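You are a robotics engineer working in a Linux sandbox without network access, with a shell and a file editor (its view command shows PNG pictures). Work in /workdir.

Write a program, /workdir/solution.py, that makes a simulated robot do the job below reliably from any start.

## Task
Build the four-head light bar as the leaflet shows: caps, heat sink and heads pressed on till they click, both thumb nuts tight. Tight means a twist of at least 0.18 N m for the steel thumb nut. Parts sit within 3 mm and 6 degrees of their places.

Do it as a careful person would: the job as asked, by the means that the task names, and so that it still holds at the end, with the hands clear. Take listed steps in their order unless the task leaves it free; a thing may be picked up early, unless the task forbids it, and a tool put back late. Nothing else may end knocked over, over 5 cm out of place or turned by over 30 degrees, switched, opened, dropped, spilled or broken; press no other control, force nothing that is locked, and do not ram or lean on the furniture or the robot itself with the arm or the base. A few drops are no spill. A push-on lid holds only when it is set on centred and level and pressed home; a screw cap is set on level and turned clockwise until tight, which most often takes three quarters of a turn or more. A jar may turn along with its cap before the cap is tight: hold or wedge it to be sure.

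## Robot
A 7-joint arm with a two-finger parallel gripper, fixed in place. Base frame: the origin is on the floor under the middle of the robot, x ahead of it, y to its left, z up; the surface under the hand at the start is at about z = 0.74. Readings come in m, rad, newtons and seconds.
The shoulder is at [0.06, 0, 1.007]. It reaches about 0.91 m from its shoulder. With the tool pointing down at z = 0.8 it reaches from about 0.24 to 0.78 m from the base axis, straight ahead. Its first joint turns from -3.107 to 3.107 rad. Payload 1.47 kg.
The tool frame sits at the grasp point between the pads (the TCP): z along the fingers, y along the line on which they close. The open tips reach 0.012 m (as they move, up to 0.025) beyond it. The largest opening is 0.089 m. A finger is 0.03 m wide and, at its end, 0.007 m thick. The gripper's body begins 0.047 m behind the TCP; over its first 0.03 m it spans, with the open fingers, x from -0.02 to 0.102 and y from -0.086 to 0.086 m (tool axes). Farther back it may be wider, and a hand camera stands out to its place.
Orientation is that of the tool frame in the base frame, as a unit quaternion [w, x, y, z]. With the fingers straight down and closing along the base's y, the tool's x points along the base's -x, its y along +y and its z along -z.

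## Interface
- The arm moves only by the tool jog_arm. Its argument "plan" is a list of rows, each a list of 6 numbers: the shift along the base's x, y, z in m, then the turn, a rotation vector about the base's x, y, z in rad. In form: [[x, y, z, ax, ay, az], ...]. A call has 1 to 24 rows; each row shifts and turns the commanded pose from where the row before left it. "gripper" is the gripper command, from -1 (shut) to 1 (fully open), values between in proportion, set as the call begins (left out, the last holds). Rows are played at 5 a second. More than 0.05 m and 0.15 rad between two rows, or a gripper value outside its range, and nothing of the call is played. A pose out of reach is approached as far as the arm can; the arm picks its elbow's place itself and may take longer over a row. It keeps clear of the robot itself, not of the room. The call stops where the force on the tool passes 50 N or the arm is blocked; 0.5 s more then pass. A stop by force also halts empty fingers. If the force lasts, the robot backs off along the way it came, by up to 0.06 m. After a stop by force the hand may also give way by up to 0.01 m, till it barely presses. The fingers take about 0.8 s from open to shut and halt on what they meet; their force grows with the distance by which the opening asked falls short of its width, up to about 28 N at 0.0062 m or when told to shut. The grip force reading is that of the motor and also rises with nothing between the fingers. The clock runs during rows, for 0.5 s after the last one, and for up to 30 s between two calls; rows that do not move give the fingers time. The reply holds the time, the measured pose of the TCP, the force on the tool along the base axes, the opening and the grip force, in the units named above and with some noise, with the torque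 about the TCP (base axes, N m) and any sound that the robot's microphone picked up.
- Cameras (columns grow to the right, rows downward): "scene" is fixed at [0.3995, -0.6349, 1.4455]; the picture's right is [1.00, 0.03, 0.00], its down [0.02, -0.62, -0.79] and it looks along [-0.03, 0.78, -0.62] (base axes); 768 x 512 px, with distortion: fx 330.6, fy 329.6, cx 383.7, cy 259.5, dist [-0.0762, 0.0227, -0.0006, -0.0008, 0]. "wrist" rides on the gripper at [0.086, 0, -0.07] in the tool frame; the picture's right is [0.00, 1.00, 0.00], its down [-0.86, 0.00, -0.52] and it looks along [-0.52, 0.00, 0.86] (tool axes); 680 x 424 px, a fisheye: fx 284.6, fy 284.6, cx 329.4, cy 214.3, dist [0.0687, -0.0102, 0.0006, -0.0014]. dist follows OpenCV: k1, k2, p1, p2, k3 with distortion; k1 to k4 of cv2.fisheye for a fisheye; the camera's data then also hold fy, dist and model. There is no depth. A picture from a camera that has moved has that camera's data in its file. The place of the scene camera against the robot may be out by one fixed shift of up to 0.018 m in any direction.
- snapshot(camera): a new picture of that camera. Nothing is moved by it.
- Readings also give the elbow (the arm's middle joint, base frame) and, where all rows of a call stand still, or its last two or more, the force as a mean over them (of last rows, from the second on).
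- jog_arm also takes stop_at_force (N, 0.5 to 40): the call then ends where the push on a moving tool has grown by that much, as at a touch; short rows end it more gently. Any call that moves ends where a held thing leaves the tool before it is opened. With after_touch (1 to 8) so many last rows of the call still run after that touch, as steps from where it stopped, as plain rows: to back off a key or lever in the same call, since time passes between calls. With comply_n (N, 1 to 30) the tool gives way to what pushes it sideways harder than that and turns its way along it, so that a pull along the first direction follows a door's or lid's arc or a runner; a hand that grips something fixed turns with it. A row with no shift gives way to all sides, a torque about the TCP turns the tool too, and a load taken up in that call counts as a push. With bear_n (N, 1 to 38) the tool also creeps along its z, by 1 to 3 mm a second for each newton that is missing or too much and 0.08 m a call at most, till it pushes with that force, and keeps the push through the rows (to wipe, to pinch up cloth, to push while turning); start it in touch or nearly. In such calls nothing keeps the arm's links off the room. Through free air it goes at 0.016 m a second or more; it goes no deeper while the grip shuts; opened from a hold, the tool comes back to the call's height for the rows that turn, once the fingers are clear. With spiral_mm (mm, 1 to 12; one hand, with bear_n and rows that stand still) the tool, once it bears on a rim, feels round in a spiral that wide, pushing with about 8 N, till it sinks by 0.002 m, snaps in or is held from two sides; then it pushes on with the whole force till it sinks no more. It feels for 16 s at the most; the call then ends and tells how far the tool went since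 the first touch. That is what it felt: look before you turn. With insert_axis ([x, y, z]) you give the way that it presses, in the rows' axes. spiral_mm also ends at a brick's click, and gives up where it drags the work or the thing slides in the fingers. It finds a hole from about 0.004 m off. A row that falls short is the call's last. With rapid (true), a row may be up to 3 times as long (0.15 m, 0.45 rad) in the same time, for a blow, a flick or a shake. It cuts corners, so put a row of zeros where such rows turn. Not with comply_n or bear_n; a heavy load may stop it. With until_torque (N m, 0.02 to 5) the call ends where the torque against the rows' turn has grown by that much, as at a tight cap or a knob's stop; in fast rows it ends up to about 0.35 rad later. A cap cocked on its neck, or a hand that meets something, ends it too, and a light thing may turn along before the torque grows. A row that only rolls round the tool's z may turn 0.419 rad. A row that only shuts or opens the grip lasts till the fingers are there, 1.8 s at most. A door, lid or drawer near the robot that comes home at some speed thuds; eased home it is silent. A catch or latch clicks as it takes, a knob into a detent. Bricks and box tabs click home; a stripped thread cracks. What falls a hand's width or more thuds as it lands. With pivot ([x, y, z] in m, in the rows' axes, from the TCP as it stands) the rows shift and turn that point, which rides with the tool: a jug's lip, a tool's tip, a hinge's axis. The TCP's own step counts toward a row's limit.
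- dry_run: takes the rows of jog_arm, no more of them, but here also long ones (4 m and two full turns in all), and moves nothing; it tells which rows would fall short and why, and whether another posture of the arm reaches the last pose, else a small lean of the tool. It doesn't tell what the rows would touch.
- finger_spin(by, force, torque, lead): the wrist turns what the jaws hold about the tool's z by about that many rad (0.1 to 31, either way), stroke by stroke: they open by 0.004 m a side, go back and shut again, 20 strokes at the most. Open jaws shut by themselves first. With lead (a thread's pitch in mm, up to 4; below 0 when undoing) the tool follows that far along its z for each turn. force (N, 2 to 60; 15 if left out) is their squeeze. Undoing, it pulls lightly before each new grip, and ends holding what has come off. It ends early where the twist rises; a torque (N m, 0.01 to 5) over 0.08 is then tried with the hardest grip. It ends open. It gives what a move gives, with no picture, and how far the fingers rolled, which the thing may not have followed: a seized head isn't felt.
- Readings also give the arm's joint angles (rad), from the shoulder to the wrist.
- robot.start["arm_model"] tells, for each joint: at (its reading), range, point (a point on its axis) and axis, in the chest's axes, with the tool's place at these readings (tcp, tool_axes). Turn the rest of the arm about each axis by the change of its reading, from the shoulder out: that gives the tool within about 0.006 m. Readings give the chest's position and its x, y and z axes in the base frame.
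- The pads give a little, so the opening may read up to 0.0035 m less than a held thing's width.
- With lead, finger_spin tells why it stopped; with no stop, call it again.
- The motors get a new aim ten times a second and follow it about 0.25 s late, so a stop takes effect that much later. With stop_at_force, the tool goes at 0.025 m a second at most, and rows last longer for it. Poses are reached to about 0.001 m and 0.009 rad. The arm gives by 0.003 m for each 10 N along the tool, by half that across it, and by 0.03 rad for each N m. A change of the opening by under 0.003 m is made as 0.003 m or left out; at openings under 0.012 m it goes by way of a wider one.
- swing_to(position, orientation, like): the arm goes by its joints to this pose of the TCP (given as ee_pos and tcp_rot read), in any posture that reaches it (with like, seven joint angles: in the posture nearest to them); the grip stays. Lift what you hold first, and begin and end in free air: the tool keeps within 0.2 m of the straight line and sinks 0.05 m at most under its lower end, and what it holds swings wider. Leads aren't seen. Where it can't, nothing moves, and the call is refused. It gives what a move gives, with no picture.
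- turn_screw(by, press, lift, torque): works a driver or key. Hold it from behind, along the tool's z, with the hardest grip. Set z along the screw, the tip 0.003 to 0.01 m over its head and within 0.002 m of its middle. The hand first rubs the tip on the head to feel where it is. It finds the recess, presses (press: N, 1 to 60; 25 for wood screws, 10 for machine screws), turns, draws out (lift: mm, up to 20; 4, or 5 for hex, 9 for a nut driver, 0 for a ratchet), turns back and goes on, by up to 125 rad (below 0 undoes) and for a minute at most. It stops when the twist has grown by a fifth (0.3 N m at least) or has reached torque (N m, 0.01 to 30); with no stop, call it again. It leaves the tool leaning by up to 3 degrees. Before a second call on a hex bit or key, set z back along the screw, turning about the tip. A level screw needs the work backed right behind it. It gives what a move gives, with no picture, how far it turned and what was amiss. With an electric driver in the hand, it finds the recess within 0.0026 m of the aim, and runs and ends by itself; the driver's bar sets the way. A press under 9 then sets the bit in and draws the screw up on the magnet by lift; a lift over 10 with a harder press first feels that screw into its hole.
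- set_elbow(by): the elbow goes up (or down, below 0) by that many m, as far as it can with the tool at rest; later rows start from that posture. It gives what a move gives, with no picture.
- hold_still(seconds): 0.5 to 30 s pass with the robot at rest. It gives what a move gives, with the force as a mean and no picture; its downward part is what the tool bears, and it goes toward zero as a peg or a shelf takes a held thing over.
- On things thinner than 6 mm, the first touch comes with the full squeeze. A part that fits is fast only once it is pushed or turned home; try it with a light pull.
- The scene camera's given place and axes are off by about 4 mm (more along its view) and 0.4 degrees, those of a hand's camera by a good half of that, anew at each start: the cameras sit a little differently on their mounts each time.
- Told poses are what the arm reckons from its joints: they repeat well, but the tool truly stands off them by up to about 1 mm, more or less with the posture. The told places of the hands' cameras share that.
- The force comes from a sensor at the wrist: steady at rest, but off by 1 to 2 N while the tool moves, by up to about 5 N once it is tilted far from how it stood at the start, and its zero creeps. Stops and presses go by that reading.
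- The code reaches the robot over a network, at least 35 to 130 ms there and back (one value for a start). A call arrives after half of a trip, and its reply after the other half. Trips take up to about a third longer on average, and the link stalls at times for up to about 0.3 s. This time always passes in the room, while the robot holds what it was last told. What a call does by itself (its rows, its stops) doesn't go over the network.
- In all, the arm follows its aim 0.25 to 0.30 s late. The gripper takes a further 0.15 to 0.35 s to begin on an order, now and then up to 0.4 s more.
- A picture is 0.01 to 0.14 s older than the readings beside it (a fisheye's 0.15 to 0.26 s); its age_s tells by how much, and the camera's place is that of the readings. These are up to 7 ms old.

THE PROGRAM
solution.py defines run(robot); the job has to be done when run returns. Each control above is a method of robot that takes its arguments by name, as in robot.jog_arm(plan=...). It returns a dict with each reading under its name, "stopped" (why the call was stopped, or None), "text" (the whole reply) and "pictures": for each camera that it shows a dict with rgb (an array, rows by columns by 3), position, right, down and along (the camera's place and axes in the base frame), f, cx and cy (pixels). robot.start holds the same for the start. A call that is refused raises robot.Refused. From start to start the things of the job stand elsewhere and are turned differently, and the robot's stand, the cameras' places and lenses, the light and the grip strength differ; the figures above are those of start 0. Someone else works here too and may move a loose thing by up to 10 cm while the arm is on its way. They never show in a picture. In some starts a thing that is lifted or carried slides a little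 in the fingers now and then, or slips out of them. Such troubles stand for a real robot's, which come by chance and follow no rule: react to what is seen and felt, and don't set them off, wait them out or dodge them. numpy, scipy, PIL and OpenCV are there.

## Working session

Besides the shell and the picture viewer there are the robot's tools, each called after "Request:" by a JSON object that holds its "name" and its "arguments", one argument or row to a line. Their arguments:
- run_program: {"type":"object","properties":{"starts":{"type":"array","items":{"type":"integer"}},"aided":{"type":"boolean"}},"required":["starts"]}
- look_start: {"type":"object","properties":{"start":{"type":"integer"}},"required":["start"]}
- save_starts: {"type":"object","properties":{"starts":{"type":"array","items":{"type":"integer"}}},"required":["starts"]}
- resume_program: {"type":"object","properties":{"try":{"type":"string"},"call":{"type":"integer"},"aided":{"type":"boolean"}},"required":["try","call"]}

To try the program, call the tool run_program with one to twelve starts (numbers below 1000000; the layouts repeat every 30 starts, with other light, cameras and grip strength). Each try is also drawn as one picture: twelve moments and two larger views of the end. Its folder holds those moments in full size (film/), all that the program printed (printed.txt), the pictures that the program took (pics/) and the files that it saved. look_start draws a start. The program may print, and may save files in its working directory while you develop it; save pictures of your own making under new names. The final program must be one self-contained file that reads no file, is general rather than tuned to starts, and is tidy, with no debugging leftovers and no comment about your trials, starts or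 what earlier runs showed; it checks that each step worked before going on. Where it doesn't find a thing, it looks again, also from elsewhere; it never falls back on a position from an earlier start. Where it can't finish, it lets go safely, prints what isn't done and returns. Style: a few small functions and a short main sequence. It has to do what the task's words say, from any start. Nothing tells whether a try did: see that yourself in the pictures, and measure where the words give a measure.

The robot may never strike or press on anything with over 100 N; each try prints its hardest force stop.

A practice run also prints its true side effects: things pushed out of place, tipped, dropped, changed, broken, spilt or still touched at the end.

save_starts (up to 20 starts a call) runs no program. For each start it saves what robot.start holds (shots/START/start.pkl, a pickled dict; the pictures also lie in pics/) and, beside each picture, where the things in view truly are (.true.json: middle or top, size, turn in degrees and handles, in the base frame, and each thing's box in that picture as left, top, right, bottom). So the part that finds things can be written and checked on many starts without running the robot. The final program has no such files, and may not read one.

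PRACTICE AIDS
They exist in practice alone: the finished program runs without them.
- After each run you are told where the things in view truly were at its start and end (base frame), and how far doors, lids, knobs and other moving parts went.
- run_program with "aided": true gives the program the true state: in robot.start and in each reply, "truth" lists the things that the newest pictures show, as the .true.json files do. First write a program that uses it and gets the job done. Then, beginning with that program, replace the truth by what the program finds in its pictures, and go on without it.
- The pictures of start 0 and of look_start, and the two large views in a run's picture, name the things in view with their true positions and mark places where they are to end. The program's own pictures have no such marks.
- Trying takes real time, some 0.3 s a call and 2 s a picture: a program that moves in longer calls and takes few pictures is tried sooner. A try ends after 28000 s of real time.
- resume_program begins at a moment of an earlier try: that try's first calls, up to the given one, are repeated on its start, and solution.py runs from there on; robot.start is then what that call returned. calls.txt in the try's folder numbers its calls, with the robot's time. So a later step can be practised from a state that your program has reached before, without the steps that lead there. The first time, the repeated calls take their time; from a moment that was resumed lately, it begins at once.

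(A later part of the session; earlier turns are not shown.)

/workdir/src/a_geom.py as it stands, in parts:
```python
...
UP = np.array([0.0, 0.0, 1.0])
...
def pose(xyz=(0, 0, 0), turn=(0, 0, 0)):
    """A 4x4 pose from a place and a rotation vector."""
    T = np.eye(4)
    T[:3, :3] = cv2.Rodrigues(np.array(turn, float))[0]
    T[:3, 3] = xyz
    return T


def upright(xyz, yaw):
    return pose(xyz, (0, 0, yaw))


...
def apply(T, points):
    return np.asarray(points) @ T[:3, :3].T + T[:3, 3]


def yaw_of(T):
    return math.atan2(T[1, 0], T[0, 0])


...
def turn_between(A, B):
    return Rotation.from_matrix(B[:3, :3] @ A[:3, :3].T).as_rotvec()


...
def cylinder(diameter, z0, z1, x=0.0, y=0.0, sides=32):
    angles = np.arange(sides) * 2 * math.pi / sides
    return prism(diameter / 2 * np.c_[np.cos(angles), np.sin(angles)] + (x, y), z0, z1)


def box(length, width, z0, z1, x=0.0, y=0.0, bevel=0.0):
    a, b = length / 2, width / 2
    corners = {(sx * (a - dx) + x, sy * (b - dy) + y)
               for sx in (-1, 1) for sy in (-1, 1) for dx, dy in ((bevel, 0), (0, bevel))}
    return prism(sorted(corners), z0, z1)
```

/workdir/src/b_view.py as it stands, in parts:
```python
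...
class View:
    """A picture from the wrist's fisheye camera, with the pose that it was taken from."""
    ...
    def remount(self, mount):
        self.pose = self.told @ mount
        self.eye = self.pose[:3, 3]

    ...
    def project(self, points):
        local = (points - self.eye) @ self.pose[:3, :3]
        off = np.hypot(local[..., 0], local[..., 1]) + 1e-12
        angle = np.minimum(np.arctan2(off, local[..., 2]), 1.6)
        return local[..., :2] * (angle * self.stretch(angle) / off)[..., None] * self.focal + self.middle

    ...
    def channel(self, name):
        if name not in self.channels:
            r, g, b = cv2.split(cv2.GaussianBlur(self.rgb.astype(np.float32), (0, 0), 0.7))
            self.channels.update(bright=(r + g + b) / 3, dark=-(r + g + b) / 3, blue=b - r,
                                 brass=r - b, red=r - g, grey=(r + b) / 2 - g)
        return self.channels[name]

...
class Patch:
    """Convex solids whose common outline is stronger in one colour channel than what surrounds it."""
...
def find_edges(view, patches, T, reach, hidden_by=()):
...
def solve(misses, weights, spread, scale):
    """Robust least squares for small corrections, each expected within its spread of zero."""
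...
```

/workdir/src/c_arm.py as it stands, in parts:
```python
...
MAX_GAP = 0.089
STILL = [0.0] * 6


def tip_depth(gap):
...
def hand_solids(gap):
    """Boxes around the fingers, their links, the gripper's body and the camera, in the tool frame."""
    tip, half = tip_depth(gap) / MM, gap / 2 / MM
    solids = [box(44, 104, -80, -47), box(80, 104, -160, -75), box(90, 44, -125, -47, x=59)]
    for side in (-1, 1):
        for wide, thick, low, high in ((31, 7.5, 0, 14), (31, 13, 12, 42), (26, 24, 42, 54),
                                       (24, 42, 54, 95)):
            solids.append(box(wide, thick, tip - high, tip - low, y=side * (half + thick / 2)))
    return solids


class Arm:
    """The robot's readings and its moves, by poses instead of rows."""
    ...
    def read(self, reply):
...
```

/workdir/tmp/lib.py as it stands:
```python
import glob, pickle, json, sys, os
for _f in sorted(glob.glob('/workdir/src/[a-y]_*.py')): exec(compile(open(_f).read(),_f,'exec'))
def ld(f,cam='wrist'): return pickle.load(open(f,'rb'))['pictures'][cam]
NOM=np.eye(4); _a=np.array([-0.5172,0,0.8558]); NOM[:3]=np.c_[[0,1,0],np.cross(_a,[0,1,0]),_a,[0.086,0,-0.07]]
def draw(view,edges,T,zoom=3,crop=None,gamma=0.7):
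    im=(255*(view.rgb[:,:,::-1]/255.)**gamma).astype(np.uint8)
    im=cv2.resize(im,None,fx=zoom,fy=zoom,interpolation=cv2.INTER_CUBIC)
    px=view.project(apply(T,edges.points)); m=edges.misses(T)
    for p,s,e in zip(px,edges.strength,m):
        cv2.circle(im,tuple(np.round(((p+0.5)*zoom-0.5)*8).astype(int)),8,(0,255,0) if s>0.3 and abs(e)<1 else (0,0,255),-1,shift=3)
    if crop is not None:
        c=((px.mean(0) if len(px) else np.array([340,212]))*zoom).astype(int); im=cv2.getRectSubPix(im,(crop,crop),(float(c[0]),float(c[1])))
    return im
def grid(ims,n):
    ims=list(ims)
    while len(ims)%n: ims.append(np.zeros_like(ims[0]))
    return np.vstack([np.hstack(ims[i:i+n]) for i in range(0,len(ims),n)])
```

View /workdir/tmp/l.png

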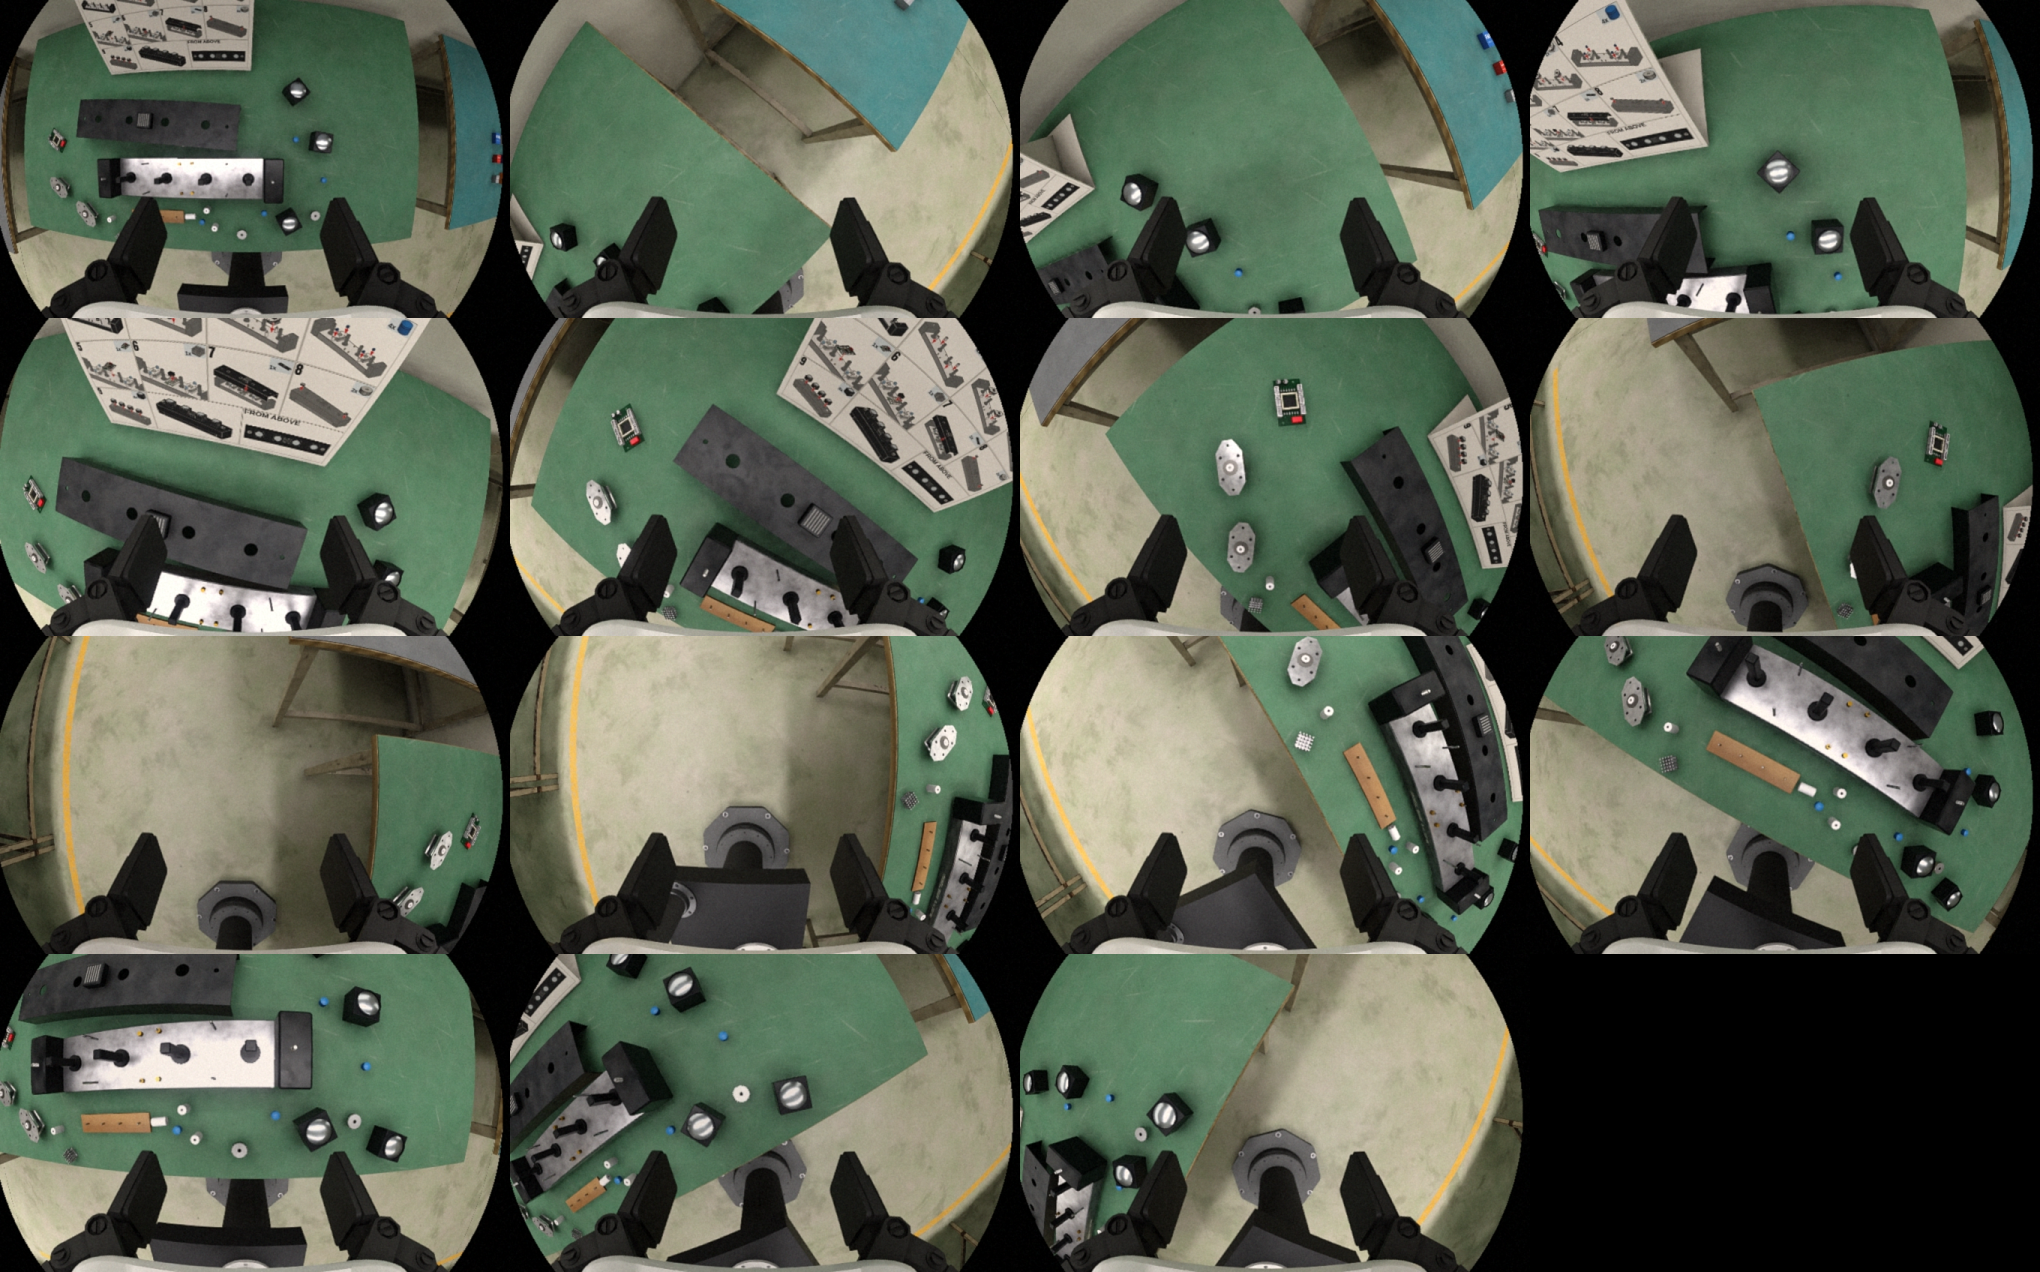

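```bash
cd /workdir/src; cat > d_models.py <<'E'
# ---------------------------------------------------------------- the kit (sizes in mm)
# The bar's frame: origin on the bench under its middle, x along it, y toward its back.

BENCH_Z = 0.74
PLATE_TOP, BLOCK_TOP, POST_TOP = 40.0, 85.0, 104.5
POSTS = (-155.4, -51.8, 51.8, 155.4)
STUDS = [(x, y) for x in (-103.6, 103.6) for y in (-37.0, 37.0)]
SCREWS = (-208.0, 208.0)

POST_SOLIDS = [box(13.2, 13.2, PLATE_TOP, POST_TOP, x, bevel=1) for x in POSTS]
FOOT_SOLIDS = [cylinder(29.2, PLATE_TOP, 45.8, x) for x in POSTS]
BLOCK_SOLIDS = [box(44.3, 100.6, PLATE_TOP, BLOCK_TOP, x, bevel=1.5) for x in (-212.5, 212.5)]
BAR_LOOK = [Patch("dark", POST_SOLIDS + FOOT_SOLIDS + BLOCK_SOLIDS)]


E
cat > e_find.py <<'E'
# ---------------------------------------------------------------- finding things

def nudged(T, x):
    """T shifted by x[:3] and turned about its own origin by x[3:]."""
    return pose(T[:3, 3] + x[:3], x[3:6]) @ pose(-T[:3, 3]) @ T


def fit(views, look, T, spread, reaches=(6, 3, 2), hidden_by=()):
    """Move T till the model's outline lies on the pictures' edges. Also gives the share that does."""
    spread = np.r_[np.maximum(spread, 1e-7), 0.3]
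    for reach in reaches:
        edges = [find_edges(view, look, T, reach, hidden_by) for view in views]
        strength = np.concatenate([e.strength for e in edges])
        if len(strength) < 12:
            return T, 0.0

        def misses(x):
            return np.concatenate([e.misses(nudged(T, x), x[6]) for e in edges])

        x = solve(misses, strength, spread, max(0.8, reach / 2))
        share = float(np.mean(strength * (np.abs(misses(x)) < 0.9)))
        T = nudged(T, x)
    return T, share


def calibrate(views, bar, mount):
    """The bar's pose and the camera's true seat on the hand, from pictures of the bar."""
    spread = np.r_[[0.004] * 3, 1e-7, 1e-7, 0.01, [0.003] * 3, [0.005] * 3, 0.3]
    for reach in (8, 5, 3, 2, 2):
        edges = [find_edges(view, BAR_LOOK, bar, reach) for view in views]

        def misses(x):
            for view in views:
                view.remount(mount @ pose(x[6:9], x[9:12]))
            return np.concatenate([e.misses(nudged(bar, x), x[12]) for e in edges])

        x = solve(misses, np.concatenate([e.strength for e in edges]), spread, max(0.8, reach / 2))
        misses(x)
        bar, mount = nudged(bar, x), mount @ pose(x[6:9], x[9:12])
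    return bar, mount


class Chart:
    """A level grid of square cells, on which pictures are laid out as seen from above."""

    def __init__(self, frame, low, high, cell):
        self.frame, self.low, self.cell = frame, np.array(low), cell
        x, y = np.meshgrid(*[np.arange(a, b, cell) for a, b in zip(low, high)])
        self.points = apply(frame, np.stack([x, y, 0 * x], -1))

    def lay(self, view, image, height):
        """The image at that height over the chart, with NaN where the picture doesn't show it."""
        pixels = view.project(self.points + height * UP).astype(np.float32)
        return cv2.remap(np.where(view.free, image, np.nan).astype(np.float32), pixels, None,
                         cv2.INTER_LINEAR, borderValue=np.nan)

    def place(self, row, column, yaw=0.0):
        return self.frame @ upright([*(self.low + self.cell * np.array([column, row])), 0], yaw)

    def stencil(self, solids, yaw, radius):
        """The solids' footprints, turned by yaw, on a square of cells round their origin."""
        half = math.ceil(radius / self.cell)
        out = np.zeros((2 * half + 1,) * 2, np.uint8)
        for solid in solids:
            corners = apply(upright((0, 0, 0), yaw), solid)[:, :2] / self.cell + half
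            cv2.fillConvexPoly(out, cv2.convexHull(np.round(corners * 16).astype(np.int32)), 1, shift=4)
        return out.astype(np.float32)


def spot_bar(view):
    """The bar's rough pose in an overview: a light plate with dark posts between dark blocks."""
    chart = Chart(upright((0, 0, BENCH_Z), 0), (-0.2, -0.95), (1.15, 0.95), 0.004)
    light = np.nan_to_num(np.log(chart.lay(view, view.channel("bright"), 0.045) + 20), nan=4.3)
    found = []
    for yaw in np.radians(np.arange(-180, 0, 2.5)):
        plate, dark, near = (chart.stencil(solids, yaw, 0.27) for solids in (
            [box(380, 100, 0, 0)], FOOT_SOLIDS + BLOCK_SOLIDS, [box(500, 130, 0, 0)]))
        pattern = plate * (1 - dark) - 2 * dark
        score = cv2.filter2D(light, -1, near * (pattern - pattern.sum() / near.sum()))
        found.append((score.max(), chart.place(*np.unravel_index(score.argmax(), score.shape), yaw)))
    rough = max(found, key=lambda f: f[0])[1]
    return fit([view], BAR_LOOK, rough, [0.01, 0.01, 0.003, 0, 0, 0.05], (8, 5, 3, 2))


E
cd ../tmp; python3 - <<'E'
from lib import *
import time
class R: pass
for f,s in (('007_start2',2),('007_start7',7)):
    rec=pickle.load(open(f'../runs/{f}/rec.pkl','rb'))
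    V=[View(x['pic'],in_front=[apply(x['tool'],q) for q in hand_solids(x['gap'])]) for x in rec]
    t=time.time(); bar,sh=spot_bar(V[0]); print(bar[:3,3],yaw_of(bar),sh,time.time()-t)
    t=time.time(); bar,m=calibrate(V,bar,np.eye(4)); print(bar[:3,3],yaw_of(bar),m[:3,3]*1e3,turn_between(np.eye(4),m)*1e3,time.time()-t)
for s in range(30):
    r=R(); r.start=pickle.load(open(f'../shots/{s}/start.pkl','rb')); a=Arm(r)
    v=View(r.start['pictures']['wrist'],in_front=[apply(a.tool,q) for q in hand_solids(a.gap)])
    bar,sh=spot_bar(v); print(s,bar[:3,3].round(3),round(math.degrees(yaw_of(bar)),1),round(sh,2),end=' | ')
E
```

```text
[-0.2  -0.95  0.74] -1.0471975511965976 0.0 1.300518274307251
[-0.2  -0.95  0.74] -1.0471975511965976 [0. 0. 0.] [0. 0. 0.] 0.9949250221252441
[-0.2  -0.95  0.74] -1.0471975511965976 0.0 1.0827078819274902
[-0.2  -0.95  0.74] -1.0471975511965976 [0. 0. 0.] [0. 0. 0.] 0.5687921047210693
0 [-0.2  -0.95  0.74] -60.0 0.0 | 1 [-0.2  -0.95  0.74] -60.0 0.0 | 2 [-0.2  -0.95  0.74] -60.0 0.0 | 3 [-0.2  -0.95  0.74] -60.0 0.0 | 4 [-0.2  -0.95  0.74] -60.0 0.0 | 5 [-0.2  -0.95  0.74] -60.0 0.0 | 6 [-0.2  -0.95  0.74] -60.0 0.0 | 7 [-0.2  -0.95  0.74] -60.0 0.0 | 8 [-0.2  -0.95  0.74] -60.0 0.0 | 9 [-0.2  -0.95  0.74] -60.0 0.0 | 10 [-0.2  -0.95  0.74] -60.0 0.0 | 11 [-0.2  -0.95  0.74] -60.0 0.0 | 12 [-0.2  -0.95  0.74] -60.0 0.0 | 13 [-0.2  -0.95  0.74] -60.0 0.0 | 14 [-0.2  -0.95  0.74] -60.0 0.0 | 15 [-0.2  -0.95  0.74] -60.0 0.0 | 16 [-0.2  -0.95  0.74] -60.0 0.0 | 17 [-0.2  -0.95  0.74] -60.0 0.0 | 18 [-0.2  -0.95  0.74] -60.0 0.0 | 19 [-0.2  -0.95  0.74] -60.0 0.0 | 20 [-0.2  -0.95  0.74] -60.0 0.0 | 21 [-0.2  -0.95  0.74] -60.0 0.0 | 22 [-0.2  -0.95  0.74] -60.0 0.0 | 23 [-0.2  -0.95  0.74] -60.0 0.0 | 24 [-0.2  -0.95  0.74] -60.0 0.0 | 25 [-0.2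  -0.95  0.74] -60.0 0.0 | 26 [-0.2  -0.95  0.74] -60.0 0.0 | 27 [-0.2  -0.95  0.74] -60.0 0.0 | 28 [-0.2  -0.95  0.74] -60.0 0.0 | 29 [-0.2  -0.95  0.74] -60.0 0.0 | 
```

```bash
cd /workdir/src; python3 - <<'E'
s=open('c_arm.py').read()
s=s.replace('''    """Boxes around the fingers, their links, the gripper's body and the camera, in the tool frame."""''','''    """Boxes around the palm, the fingers and their links, in the tool frame."""''')
s=s.replace("solids = [box(44, 104, -80, -47), box(80, 104, -160, -75), box(90, 44, -125, -47, x=59)]","solids = [box(44, 104, -60, -47), box(76, 104, -80, -60)]")
s=s.replace("STILL = [0.0] * 6\n","STILL = [0.0] * 6\nWRIST_SOLIDS = [box(84, 104, -200, -80), box(80, 40, -125, -47, x=62)]\n")
open('c_arm.py','w').write(s)
E
cd ../tmp; cat > t1.py <<'E'
from lib import *
import time
class R: pass
for f,s in (('007_start2',2),('007_start7',7)):
    rec=pickle.load(open(f'../runs/{f}/rec.pkl','rb'))
    V=[View(x['pic'],in_front=[apply(x['tool'],q) for q in hand_solids(x['gap'])]) for x in rec]
    t=time.time(); bar,sh=spot_bar(V[0]); print(bar[:3,3],yaw_of(bar),sh,time.time()-t)
    t=time.time(); bar,m=calibrate(V,bar,np.eye(4)); print(bar[:3,3],yaw_of(bar),m[:3,3]*1e3,turn_between(np.eye(4),m)*1e3,time.time()-t)
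im=V[4].rgb[:,:,::-1].copy(); im[~V[4].free]=im[~V[4].free]//2+(0,0,100); cv2.imwrite('l.png',im)
for s in range(30):
    r=R(); r.start=pickle.load(open(f'../shots/{s}/start.pkl','rb')); a=Arm(r)
    v=View(r.start['pictures']['wrist'],in_front=[apply(a.tool,q) for q in hand_solids(a.gap)])
    bar,sh=spot_bar(v); print(s,bar[:3,3].round(3),round(math.degrees(yaw_of(bar)),1),round(sh,2),end=' | ')
E
python3 t1.py
```

```text
[0.53740475 0.15215788 0.74355002] -1.574133260701147 0.9594120383262634 1.3650352954864502
[0.53569519 0.15036278 0.7415062 ] -1.5701765150985985 [2.47579399 0.4697331  2.34473747] [-0.5279884  -1.49964238 -3.52618738] 1.1482300758361816
[0.41485647 0.1363538  0.73337184] -2.7318797934114767 0.19902440905570984 1.2949116230010986
[0.41468112 0.13846048 0.73490843] -2.754630587143486 [ 1.30255968 -0.83461288  2.55149468] [ 0.26633058 -3.41530318  3.68965801] 0.9049427509307861
0 [0.586 0.15  0.737] -90.3 0.67 | 1 [0.533 0.048 0.742] -90.0 0.77 | 2 [0.533 0.147 0.746] -90.2 0.79 | 3 [0.584 0.202 0.746] -89.9 0.81 | 4 [0.537 0.047 0.739] -89.8 0.79 | 5 [0.634 0.099 0.74 ] -90.0 0.76 | 6 [0.584 0.051 0.745] -89.8 0.79 | 7 [0.451 0.306 0.737] -44.7 0.79 | 8 [0.378 0.377 0.743] -45.2 0.7 | 9 [0.536 0.199 0.742] -89.9 0.69 | 10 [0.534 0.202 0.74 ] -89.7 0.79 | 11 [0.58  0.199 0.739] -89.6 0.85 | 12 [0.433 0.002 0.737] -90.1 0.85 | 13 [0.533 0.149 0.74 ] -89.9 0.89 | 14 [0.537 0.049 0.738] -89.8 0.82 | 15 [0.587 0.194 0.743] -90.3 0.71 | 16 [0.483 0.053 0.742] -90.0 0.82 | 17 [0.521 0.307 0.739] -45.0 0.75 | 18 [0.521 0.237 0.733] -44.9 0.76 | 19 [ 0.586 -0.     0.738] -90.1 0.82 | 20 [ 0.435 -0.001  0.735] -90.0 0.88 | 21 [ 0.484 -0.151  0.741] -90.3 0.81 | 22 [0.533 0.15  0.738] -90.0 0.79 | 23 [0.532 0.048 0.74 ] -89.8 0.74 | 24 [0.517 0.237 0.741] -45.1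 0.88 | 25 [0.582 0.099 0.742] -89.8 0.86 | 26 [0.382 0.377 0.737] -45.1 0.92 | 27 [0.533 0.101 0.741] -89.8 0.87 | 28 [0.632 0.001 0.736] -89.9 0.7 | 29 [0.584 0.05  0.739] -90.2 0.59 | 
```

View /workdir/tmp/l.png

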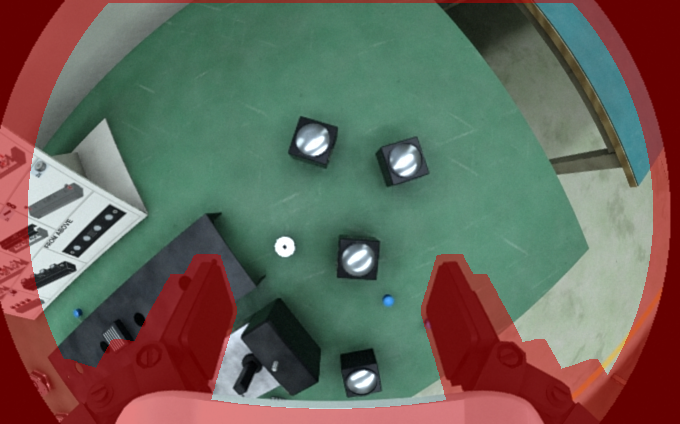

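```bash
cd /workdir; ls; ls src tmp; cat src/a_geom.py src/b_view.py
```

```text
pics
runs
shots
solution.py
src
start0
tmp
src:
a_geom.py
b_view.py
c_arm.py
d_models.py
e_find.py

tmp:
base.py
build.sh
cam.py
dims.pkl
dims.py
l.png
l0.png
l1.png
l2.png
l3.png
l4.png
l5.png
lib.py
m_scene0.png
m_scene1.png
m_survey.py
m_wrist0.png
m_wrist1.png
mont.py
t1.py
tab.py
tri1.py
import itertools
import math
from dataclasses import dataclass, field

import cv2
import numpy as np
from scipy import ndimage
from scipy.optimize import least_squares
from scipy.spatial.transform import Rotation

MM = 0.001
UP = np.array([0.0, 0.0, 1.0])
FINGERS_DOWN = np.diag([-1.0, 1.0, -1.0, 1.0])


class Trouble(Exception):
    """A step did not work out."""


# ---------------------------------------------------------------- geometry

def pose(xyz=(0, 0, 0), turn=(0, 0, 0)):
    """A 4x4 pose from a place and a rotation vector."""
    T = np.eye(4)
    T[:3, :3] = cv2.Rodrigues(np.array(turn, float))[0]
    T[:3, 3] = xyz
    return T


def upright(xyz, yaw):
    return pose(xyz, (0, 0, yaw))


def shifted(T, shift):
    return pose(shift) @ T


def inverse(T):
    return np.linalg.inv(T)


def apply(T, points):
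    return np.asarray(points) @ T[:3, :3].T + T[:3, 3]


def yaw_of(T):
    return math.atan2(T[1, 0], T[0, 0])


def lean_of(T):
    return math.acos(min(1.0, abs(T[2, 2])))


def turn_between(A, B):
    return Rotation.from_matrix(B[:3, :3] @ A[:3, :3].T).as_rotvec()


def wrap(angle, period=2 * math.pi):
    return (angle + period / 2) % period - period / 2


def norm(v):
    return float(np.linalg.norm(v))


def prism(corners, z0, z1):
    """The vertices, in m, of an upright convex prism that is given in mm."""
    return MM * np.array([(x, y, z) for z in sorted({z0, z1}) for x, y in corners], float)


def cylinder(diameter, z0, z1, x=0.0, y=0.0, sides=32):
    angles = np.arange(sides) * 2 * math.pi / sides
    return prism(diameter / 2 * np.c_[np.cos(angles), np.sin(angles)] + (x, y), z0, z1)


def box(length, width, z0, z1, x=0.0, y=0.0, bevel=0.0):
    a, b = length / 2, width / 2
    corners = {(sx * (a - dx) + x, sy * (b - dy) + y)
               for sx in (-1, 1) for sy in (-1, 1) for dx, dy in ((bevel, 0), (0, bevel))}
    return prism(sorted(corners), z0, z1)


# ---------------------------------------------------------------- pictures

class View:
    """A picture from the wrist's fisheye camera, with the pose that it was taken from."""

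    def __init__(self, picture, mount=np.eye(4), in_front=()):
        self.told = np.eye(4)
        self.told[:3] = np.c_[picture["right"], picture["down"], picture["along"],
                              picture["position"]]
        self.focal = np.array([picture["f"], picture["fy"]])
        self.middle = np.array([picture["cx"], picture["cy"]])
        self.dist = picture["dist"]
        self.rgb = picture["rgb"]
        self.size = np.array(self.rgb.shape[1::-1])
        self.channels = {}
        self.remount(mount)
        self.free = self.lit_area() & ~self.mask_of(in_front, grow=4)

    def remount(self, mount):
        self.pose = self.told @ mount
        self.eye = self.pose[:3, 3]

    def lit_area(self):
        u, v = np.meshgrid(*[np.arange(n) for n in self.size])
        inside = (np.minimum(u, v) > 2) & (u < self.size[0] - 3) & (v < self.size[1] - 3)
        return inside & (np.hypot(u - self.size[0] / 2, v - self.size[1] / 2) < 0.46 * self.size[0])

    def stretch(self, angle):
        k, a2 = self.dist, angle * angle
        return 1 + a2 * (k[0] + a2 * (k[1] + a2 * (k[2] + a2 * k[3])))

    def project(self, points):
        local = (points - self.eye) @ self.pose[:3, :3]
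        off = np.hypot(local[..., 0], local[..., 1]) + 1e-12
        angle = np.minimum(np.arctan2(off, local[..., 2]), 1.6)
        return local[..., :2] * (angle * self.stretch(angle) / off)[..., None] * self.focal + self.middle

    def rays(self, pixels):
        flat = (np.asarray(pixels, float) - self.middle) / self.focal
        angle = off = np.linalg.norm(flat, axis=-1, keepdims=True) + 1e-12
        for _ in range(10):
            angle = off / self.stretch(angle)
        return np.concatenate([flat / off * np.sin(angle), np.cos(angle)], -1) @ self.pose[:3, :3].T

    def at_height(self, pixels, z):
        rays = self.rays(pixels)
        return self.eye + rays * ((z - self.eye[2]) / rays[..., 2:])

    def channel(self, name):
        if name not in self.channels:
            r, g, b = cv2.split(cv2.GaussianBlur(self.rgb.astype(np.float32), (0, 0), 0.7))
            self.channels.update(bright=(r + g + b) / 3, dark=-(r + g + b) / 3, blue=b - r,
                                 brass=r - b, red=r - g, grey=(r + b) / 2 - g)
        return self.channels[name]

    def sample(self, image, pixels):
        return ndimage.map_coordinates(image, [pixels[..., 1], pixels[..., 0]], order=1,
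                                       output=np.float32)

    def sees(self, pixels):
        return self.sample(self.free.view(np.uint8), pixels) > 0.99

    def outline(self, solid, step=2.0):
        """Points on a convex solid's silhouette, their pixels and outward directions there."""
        rel = solid - self.eye
        axes = FINGERS_DOWN[:3, :3] if rel[:, 2].max() < -0.02 else self.pose[:3, :3]
        local = rel @ axes
        flat = (local[:, :2] / np.maximum(local[:, 2:], 1e-3)).astype(np.float32)
        ring = solid[cv2.convexHull(flat, returnPoints=False)[:, 0]]
        ring = np.vstack([ring, ring[:1]])
        run = np.r_[0, np.cumsum(np.linalg.norm(np.diff(self.project(ring), axis=0), axis=1))]
        marks = np.linspace(0, run[-1], int(np.clip(run[-1] / step, 12, 300)), endpoint=False)
        points = np.stack([np.interp(marks, run, ring[:, i]) for i in range(3)], 1)
        pixels = self.project(points)
        along = np.roll(pixels, -1, 0) - np.roll(pixels, 1, 0)
        outward = along[:, ::-1] * (1, -1) / (np.linalg.norm(along, axis=1, keepdims=True) + 1e-9)
        return points, pixels, outward

    def paint(self, outlines, grow=0):
        mask = np.zeros(self.size[::-1], np.uint8)
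        for pixels in outlines:
            cv2.fillPoly(mask, [np.round(pixels * 8).astype(np.int32)], 1, shift=3)
        if grow:
            mask = cv2.dilate(mask, np.ones((2 * grow + 1,) * 2, np.uint8))
        return mask > 0

    def mask_of(self, solids, grow=0):
        return self.paint([self.outline(solid)[1] for solid in solids], grow)


@dataclass
class Patch:
    """Convex solids whose common outline is stronger in one colour channel than what surrounds it."""
    channel: str
    solids: list
    hidden_by: list = field(default_factory=list)


@dataclass
class Edges:
    """Points of a model's outline, in its frame, with the pixels at which a picture shows them."""
    view: View
    points: np.ndarray
    pixels: np.ndarray
    outward: np.ndarray
    strength: np.ndarray
    bloom: np.ndarray

    def misses(self, T, bloom=0.0):
        shown = self.view.project(apply(T, self.points))
        return ((shown - self.pixels) * self.outward).sum(1) + bloom * self.bloom


def strongest_step(view, image, pixels, outward, reach):
    """Where the image falls most steeply along each outward direction, and how clearly."""
    steps = np.arange(-reach - 1, reach + 1.01, 0.5)
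    values = view.sample(image, pixels[:, None] + steps[:, None] * outward[:, None])
    fall = values[:, :-2] - values[:, 2:]
    steps = steps[1:-1]
    best = (fall * np.exp(-0.5 * (steps / reach) ** 2))[:, 1:-1].argmax(1) + 1
    before, peak, after = (fall[np.arange(len(best)), best + i] for i in (-1, 0, 1))
    bend = np.minimum(before - 2 * peak + after, -1e-3)
    offset = steps[best] + 0.5 * np.clip(0.5 * (before - after) / bend, -2, 2)
    return pixels + offset[:, None] * outward, np.clip((peak - 3) / 9, 0, 1)


def find_edges(view, patches, T, reach, hidden_by=()):
    rows = []
    hidden = ~view.free | view.mask_of(hidden_by, grow=3)
    for patch in patches:
        outlines = [view.outline(apply(T, solid)) for solid in patch.solids]
        points, pixels, outward = (np.concatenate(part) for part in zip(*outlines))
        closed = hidden | view.mask_of([apply(T, s) for s in patch.hidden_by], grow=2)
        covered = closed | view.paint([o[1] for o in outlines])
        keep = view.sample((~closed).view(np.uint8), pixels) > 0.99
        keep &= view.sample((~covered).view(np.uint8), pixels + 2.5 * outward) > 0.5
        found, strength = strongest_step(view, view.channel(patch.channel), pixels[keep],
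                                         outward[keep], reach)
        bloom = {"bright": 1.0, "dark": -1.0}.get(patch.channel, 0.0)
        rows.append((apply(inverse(T), points[keep]), found, outward[keep], strength,
                     np.full(len(found), bloom)))
    return Edges(view, *(np.concatenate(part) for part in zip(*rows)))


def solve(misses, weights, spread, scale):
    """Robust least squares for small corrections, each expected within its spread of zero."""
    x = np.zeros(len(spread))
    base = misses(x)
    slopes = np.stack([(misses(1e-3 * s * e) - base) / 1e-3
                       for s, e in zip(spread, np.eye(len(x)))], 1)
    for _ in range(8):
        weight = weights / (1 + ((base + slopes @ x) / scale) ** 2) ** 2
        x = np.linalg.solve(slopes.T * weight @ slopes + np.eye(len(x)), -slopes.T * weight @ base)
    return x * spread
```

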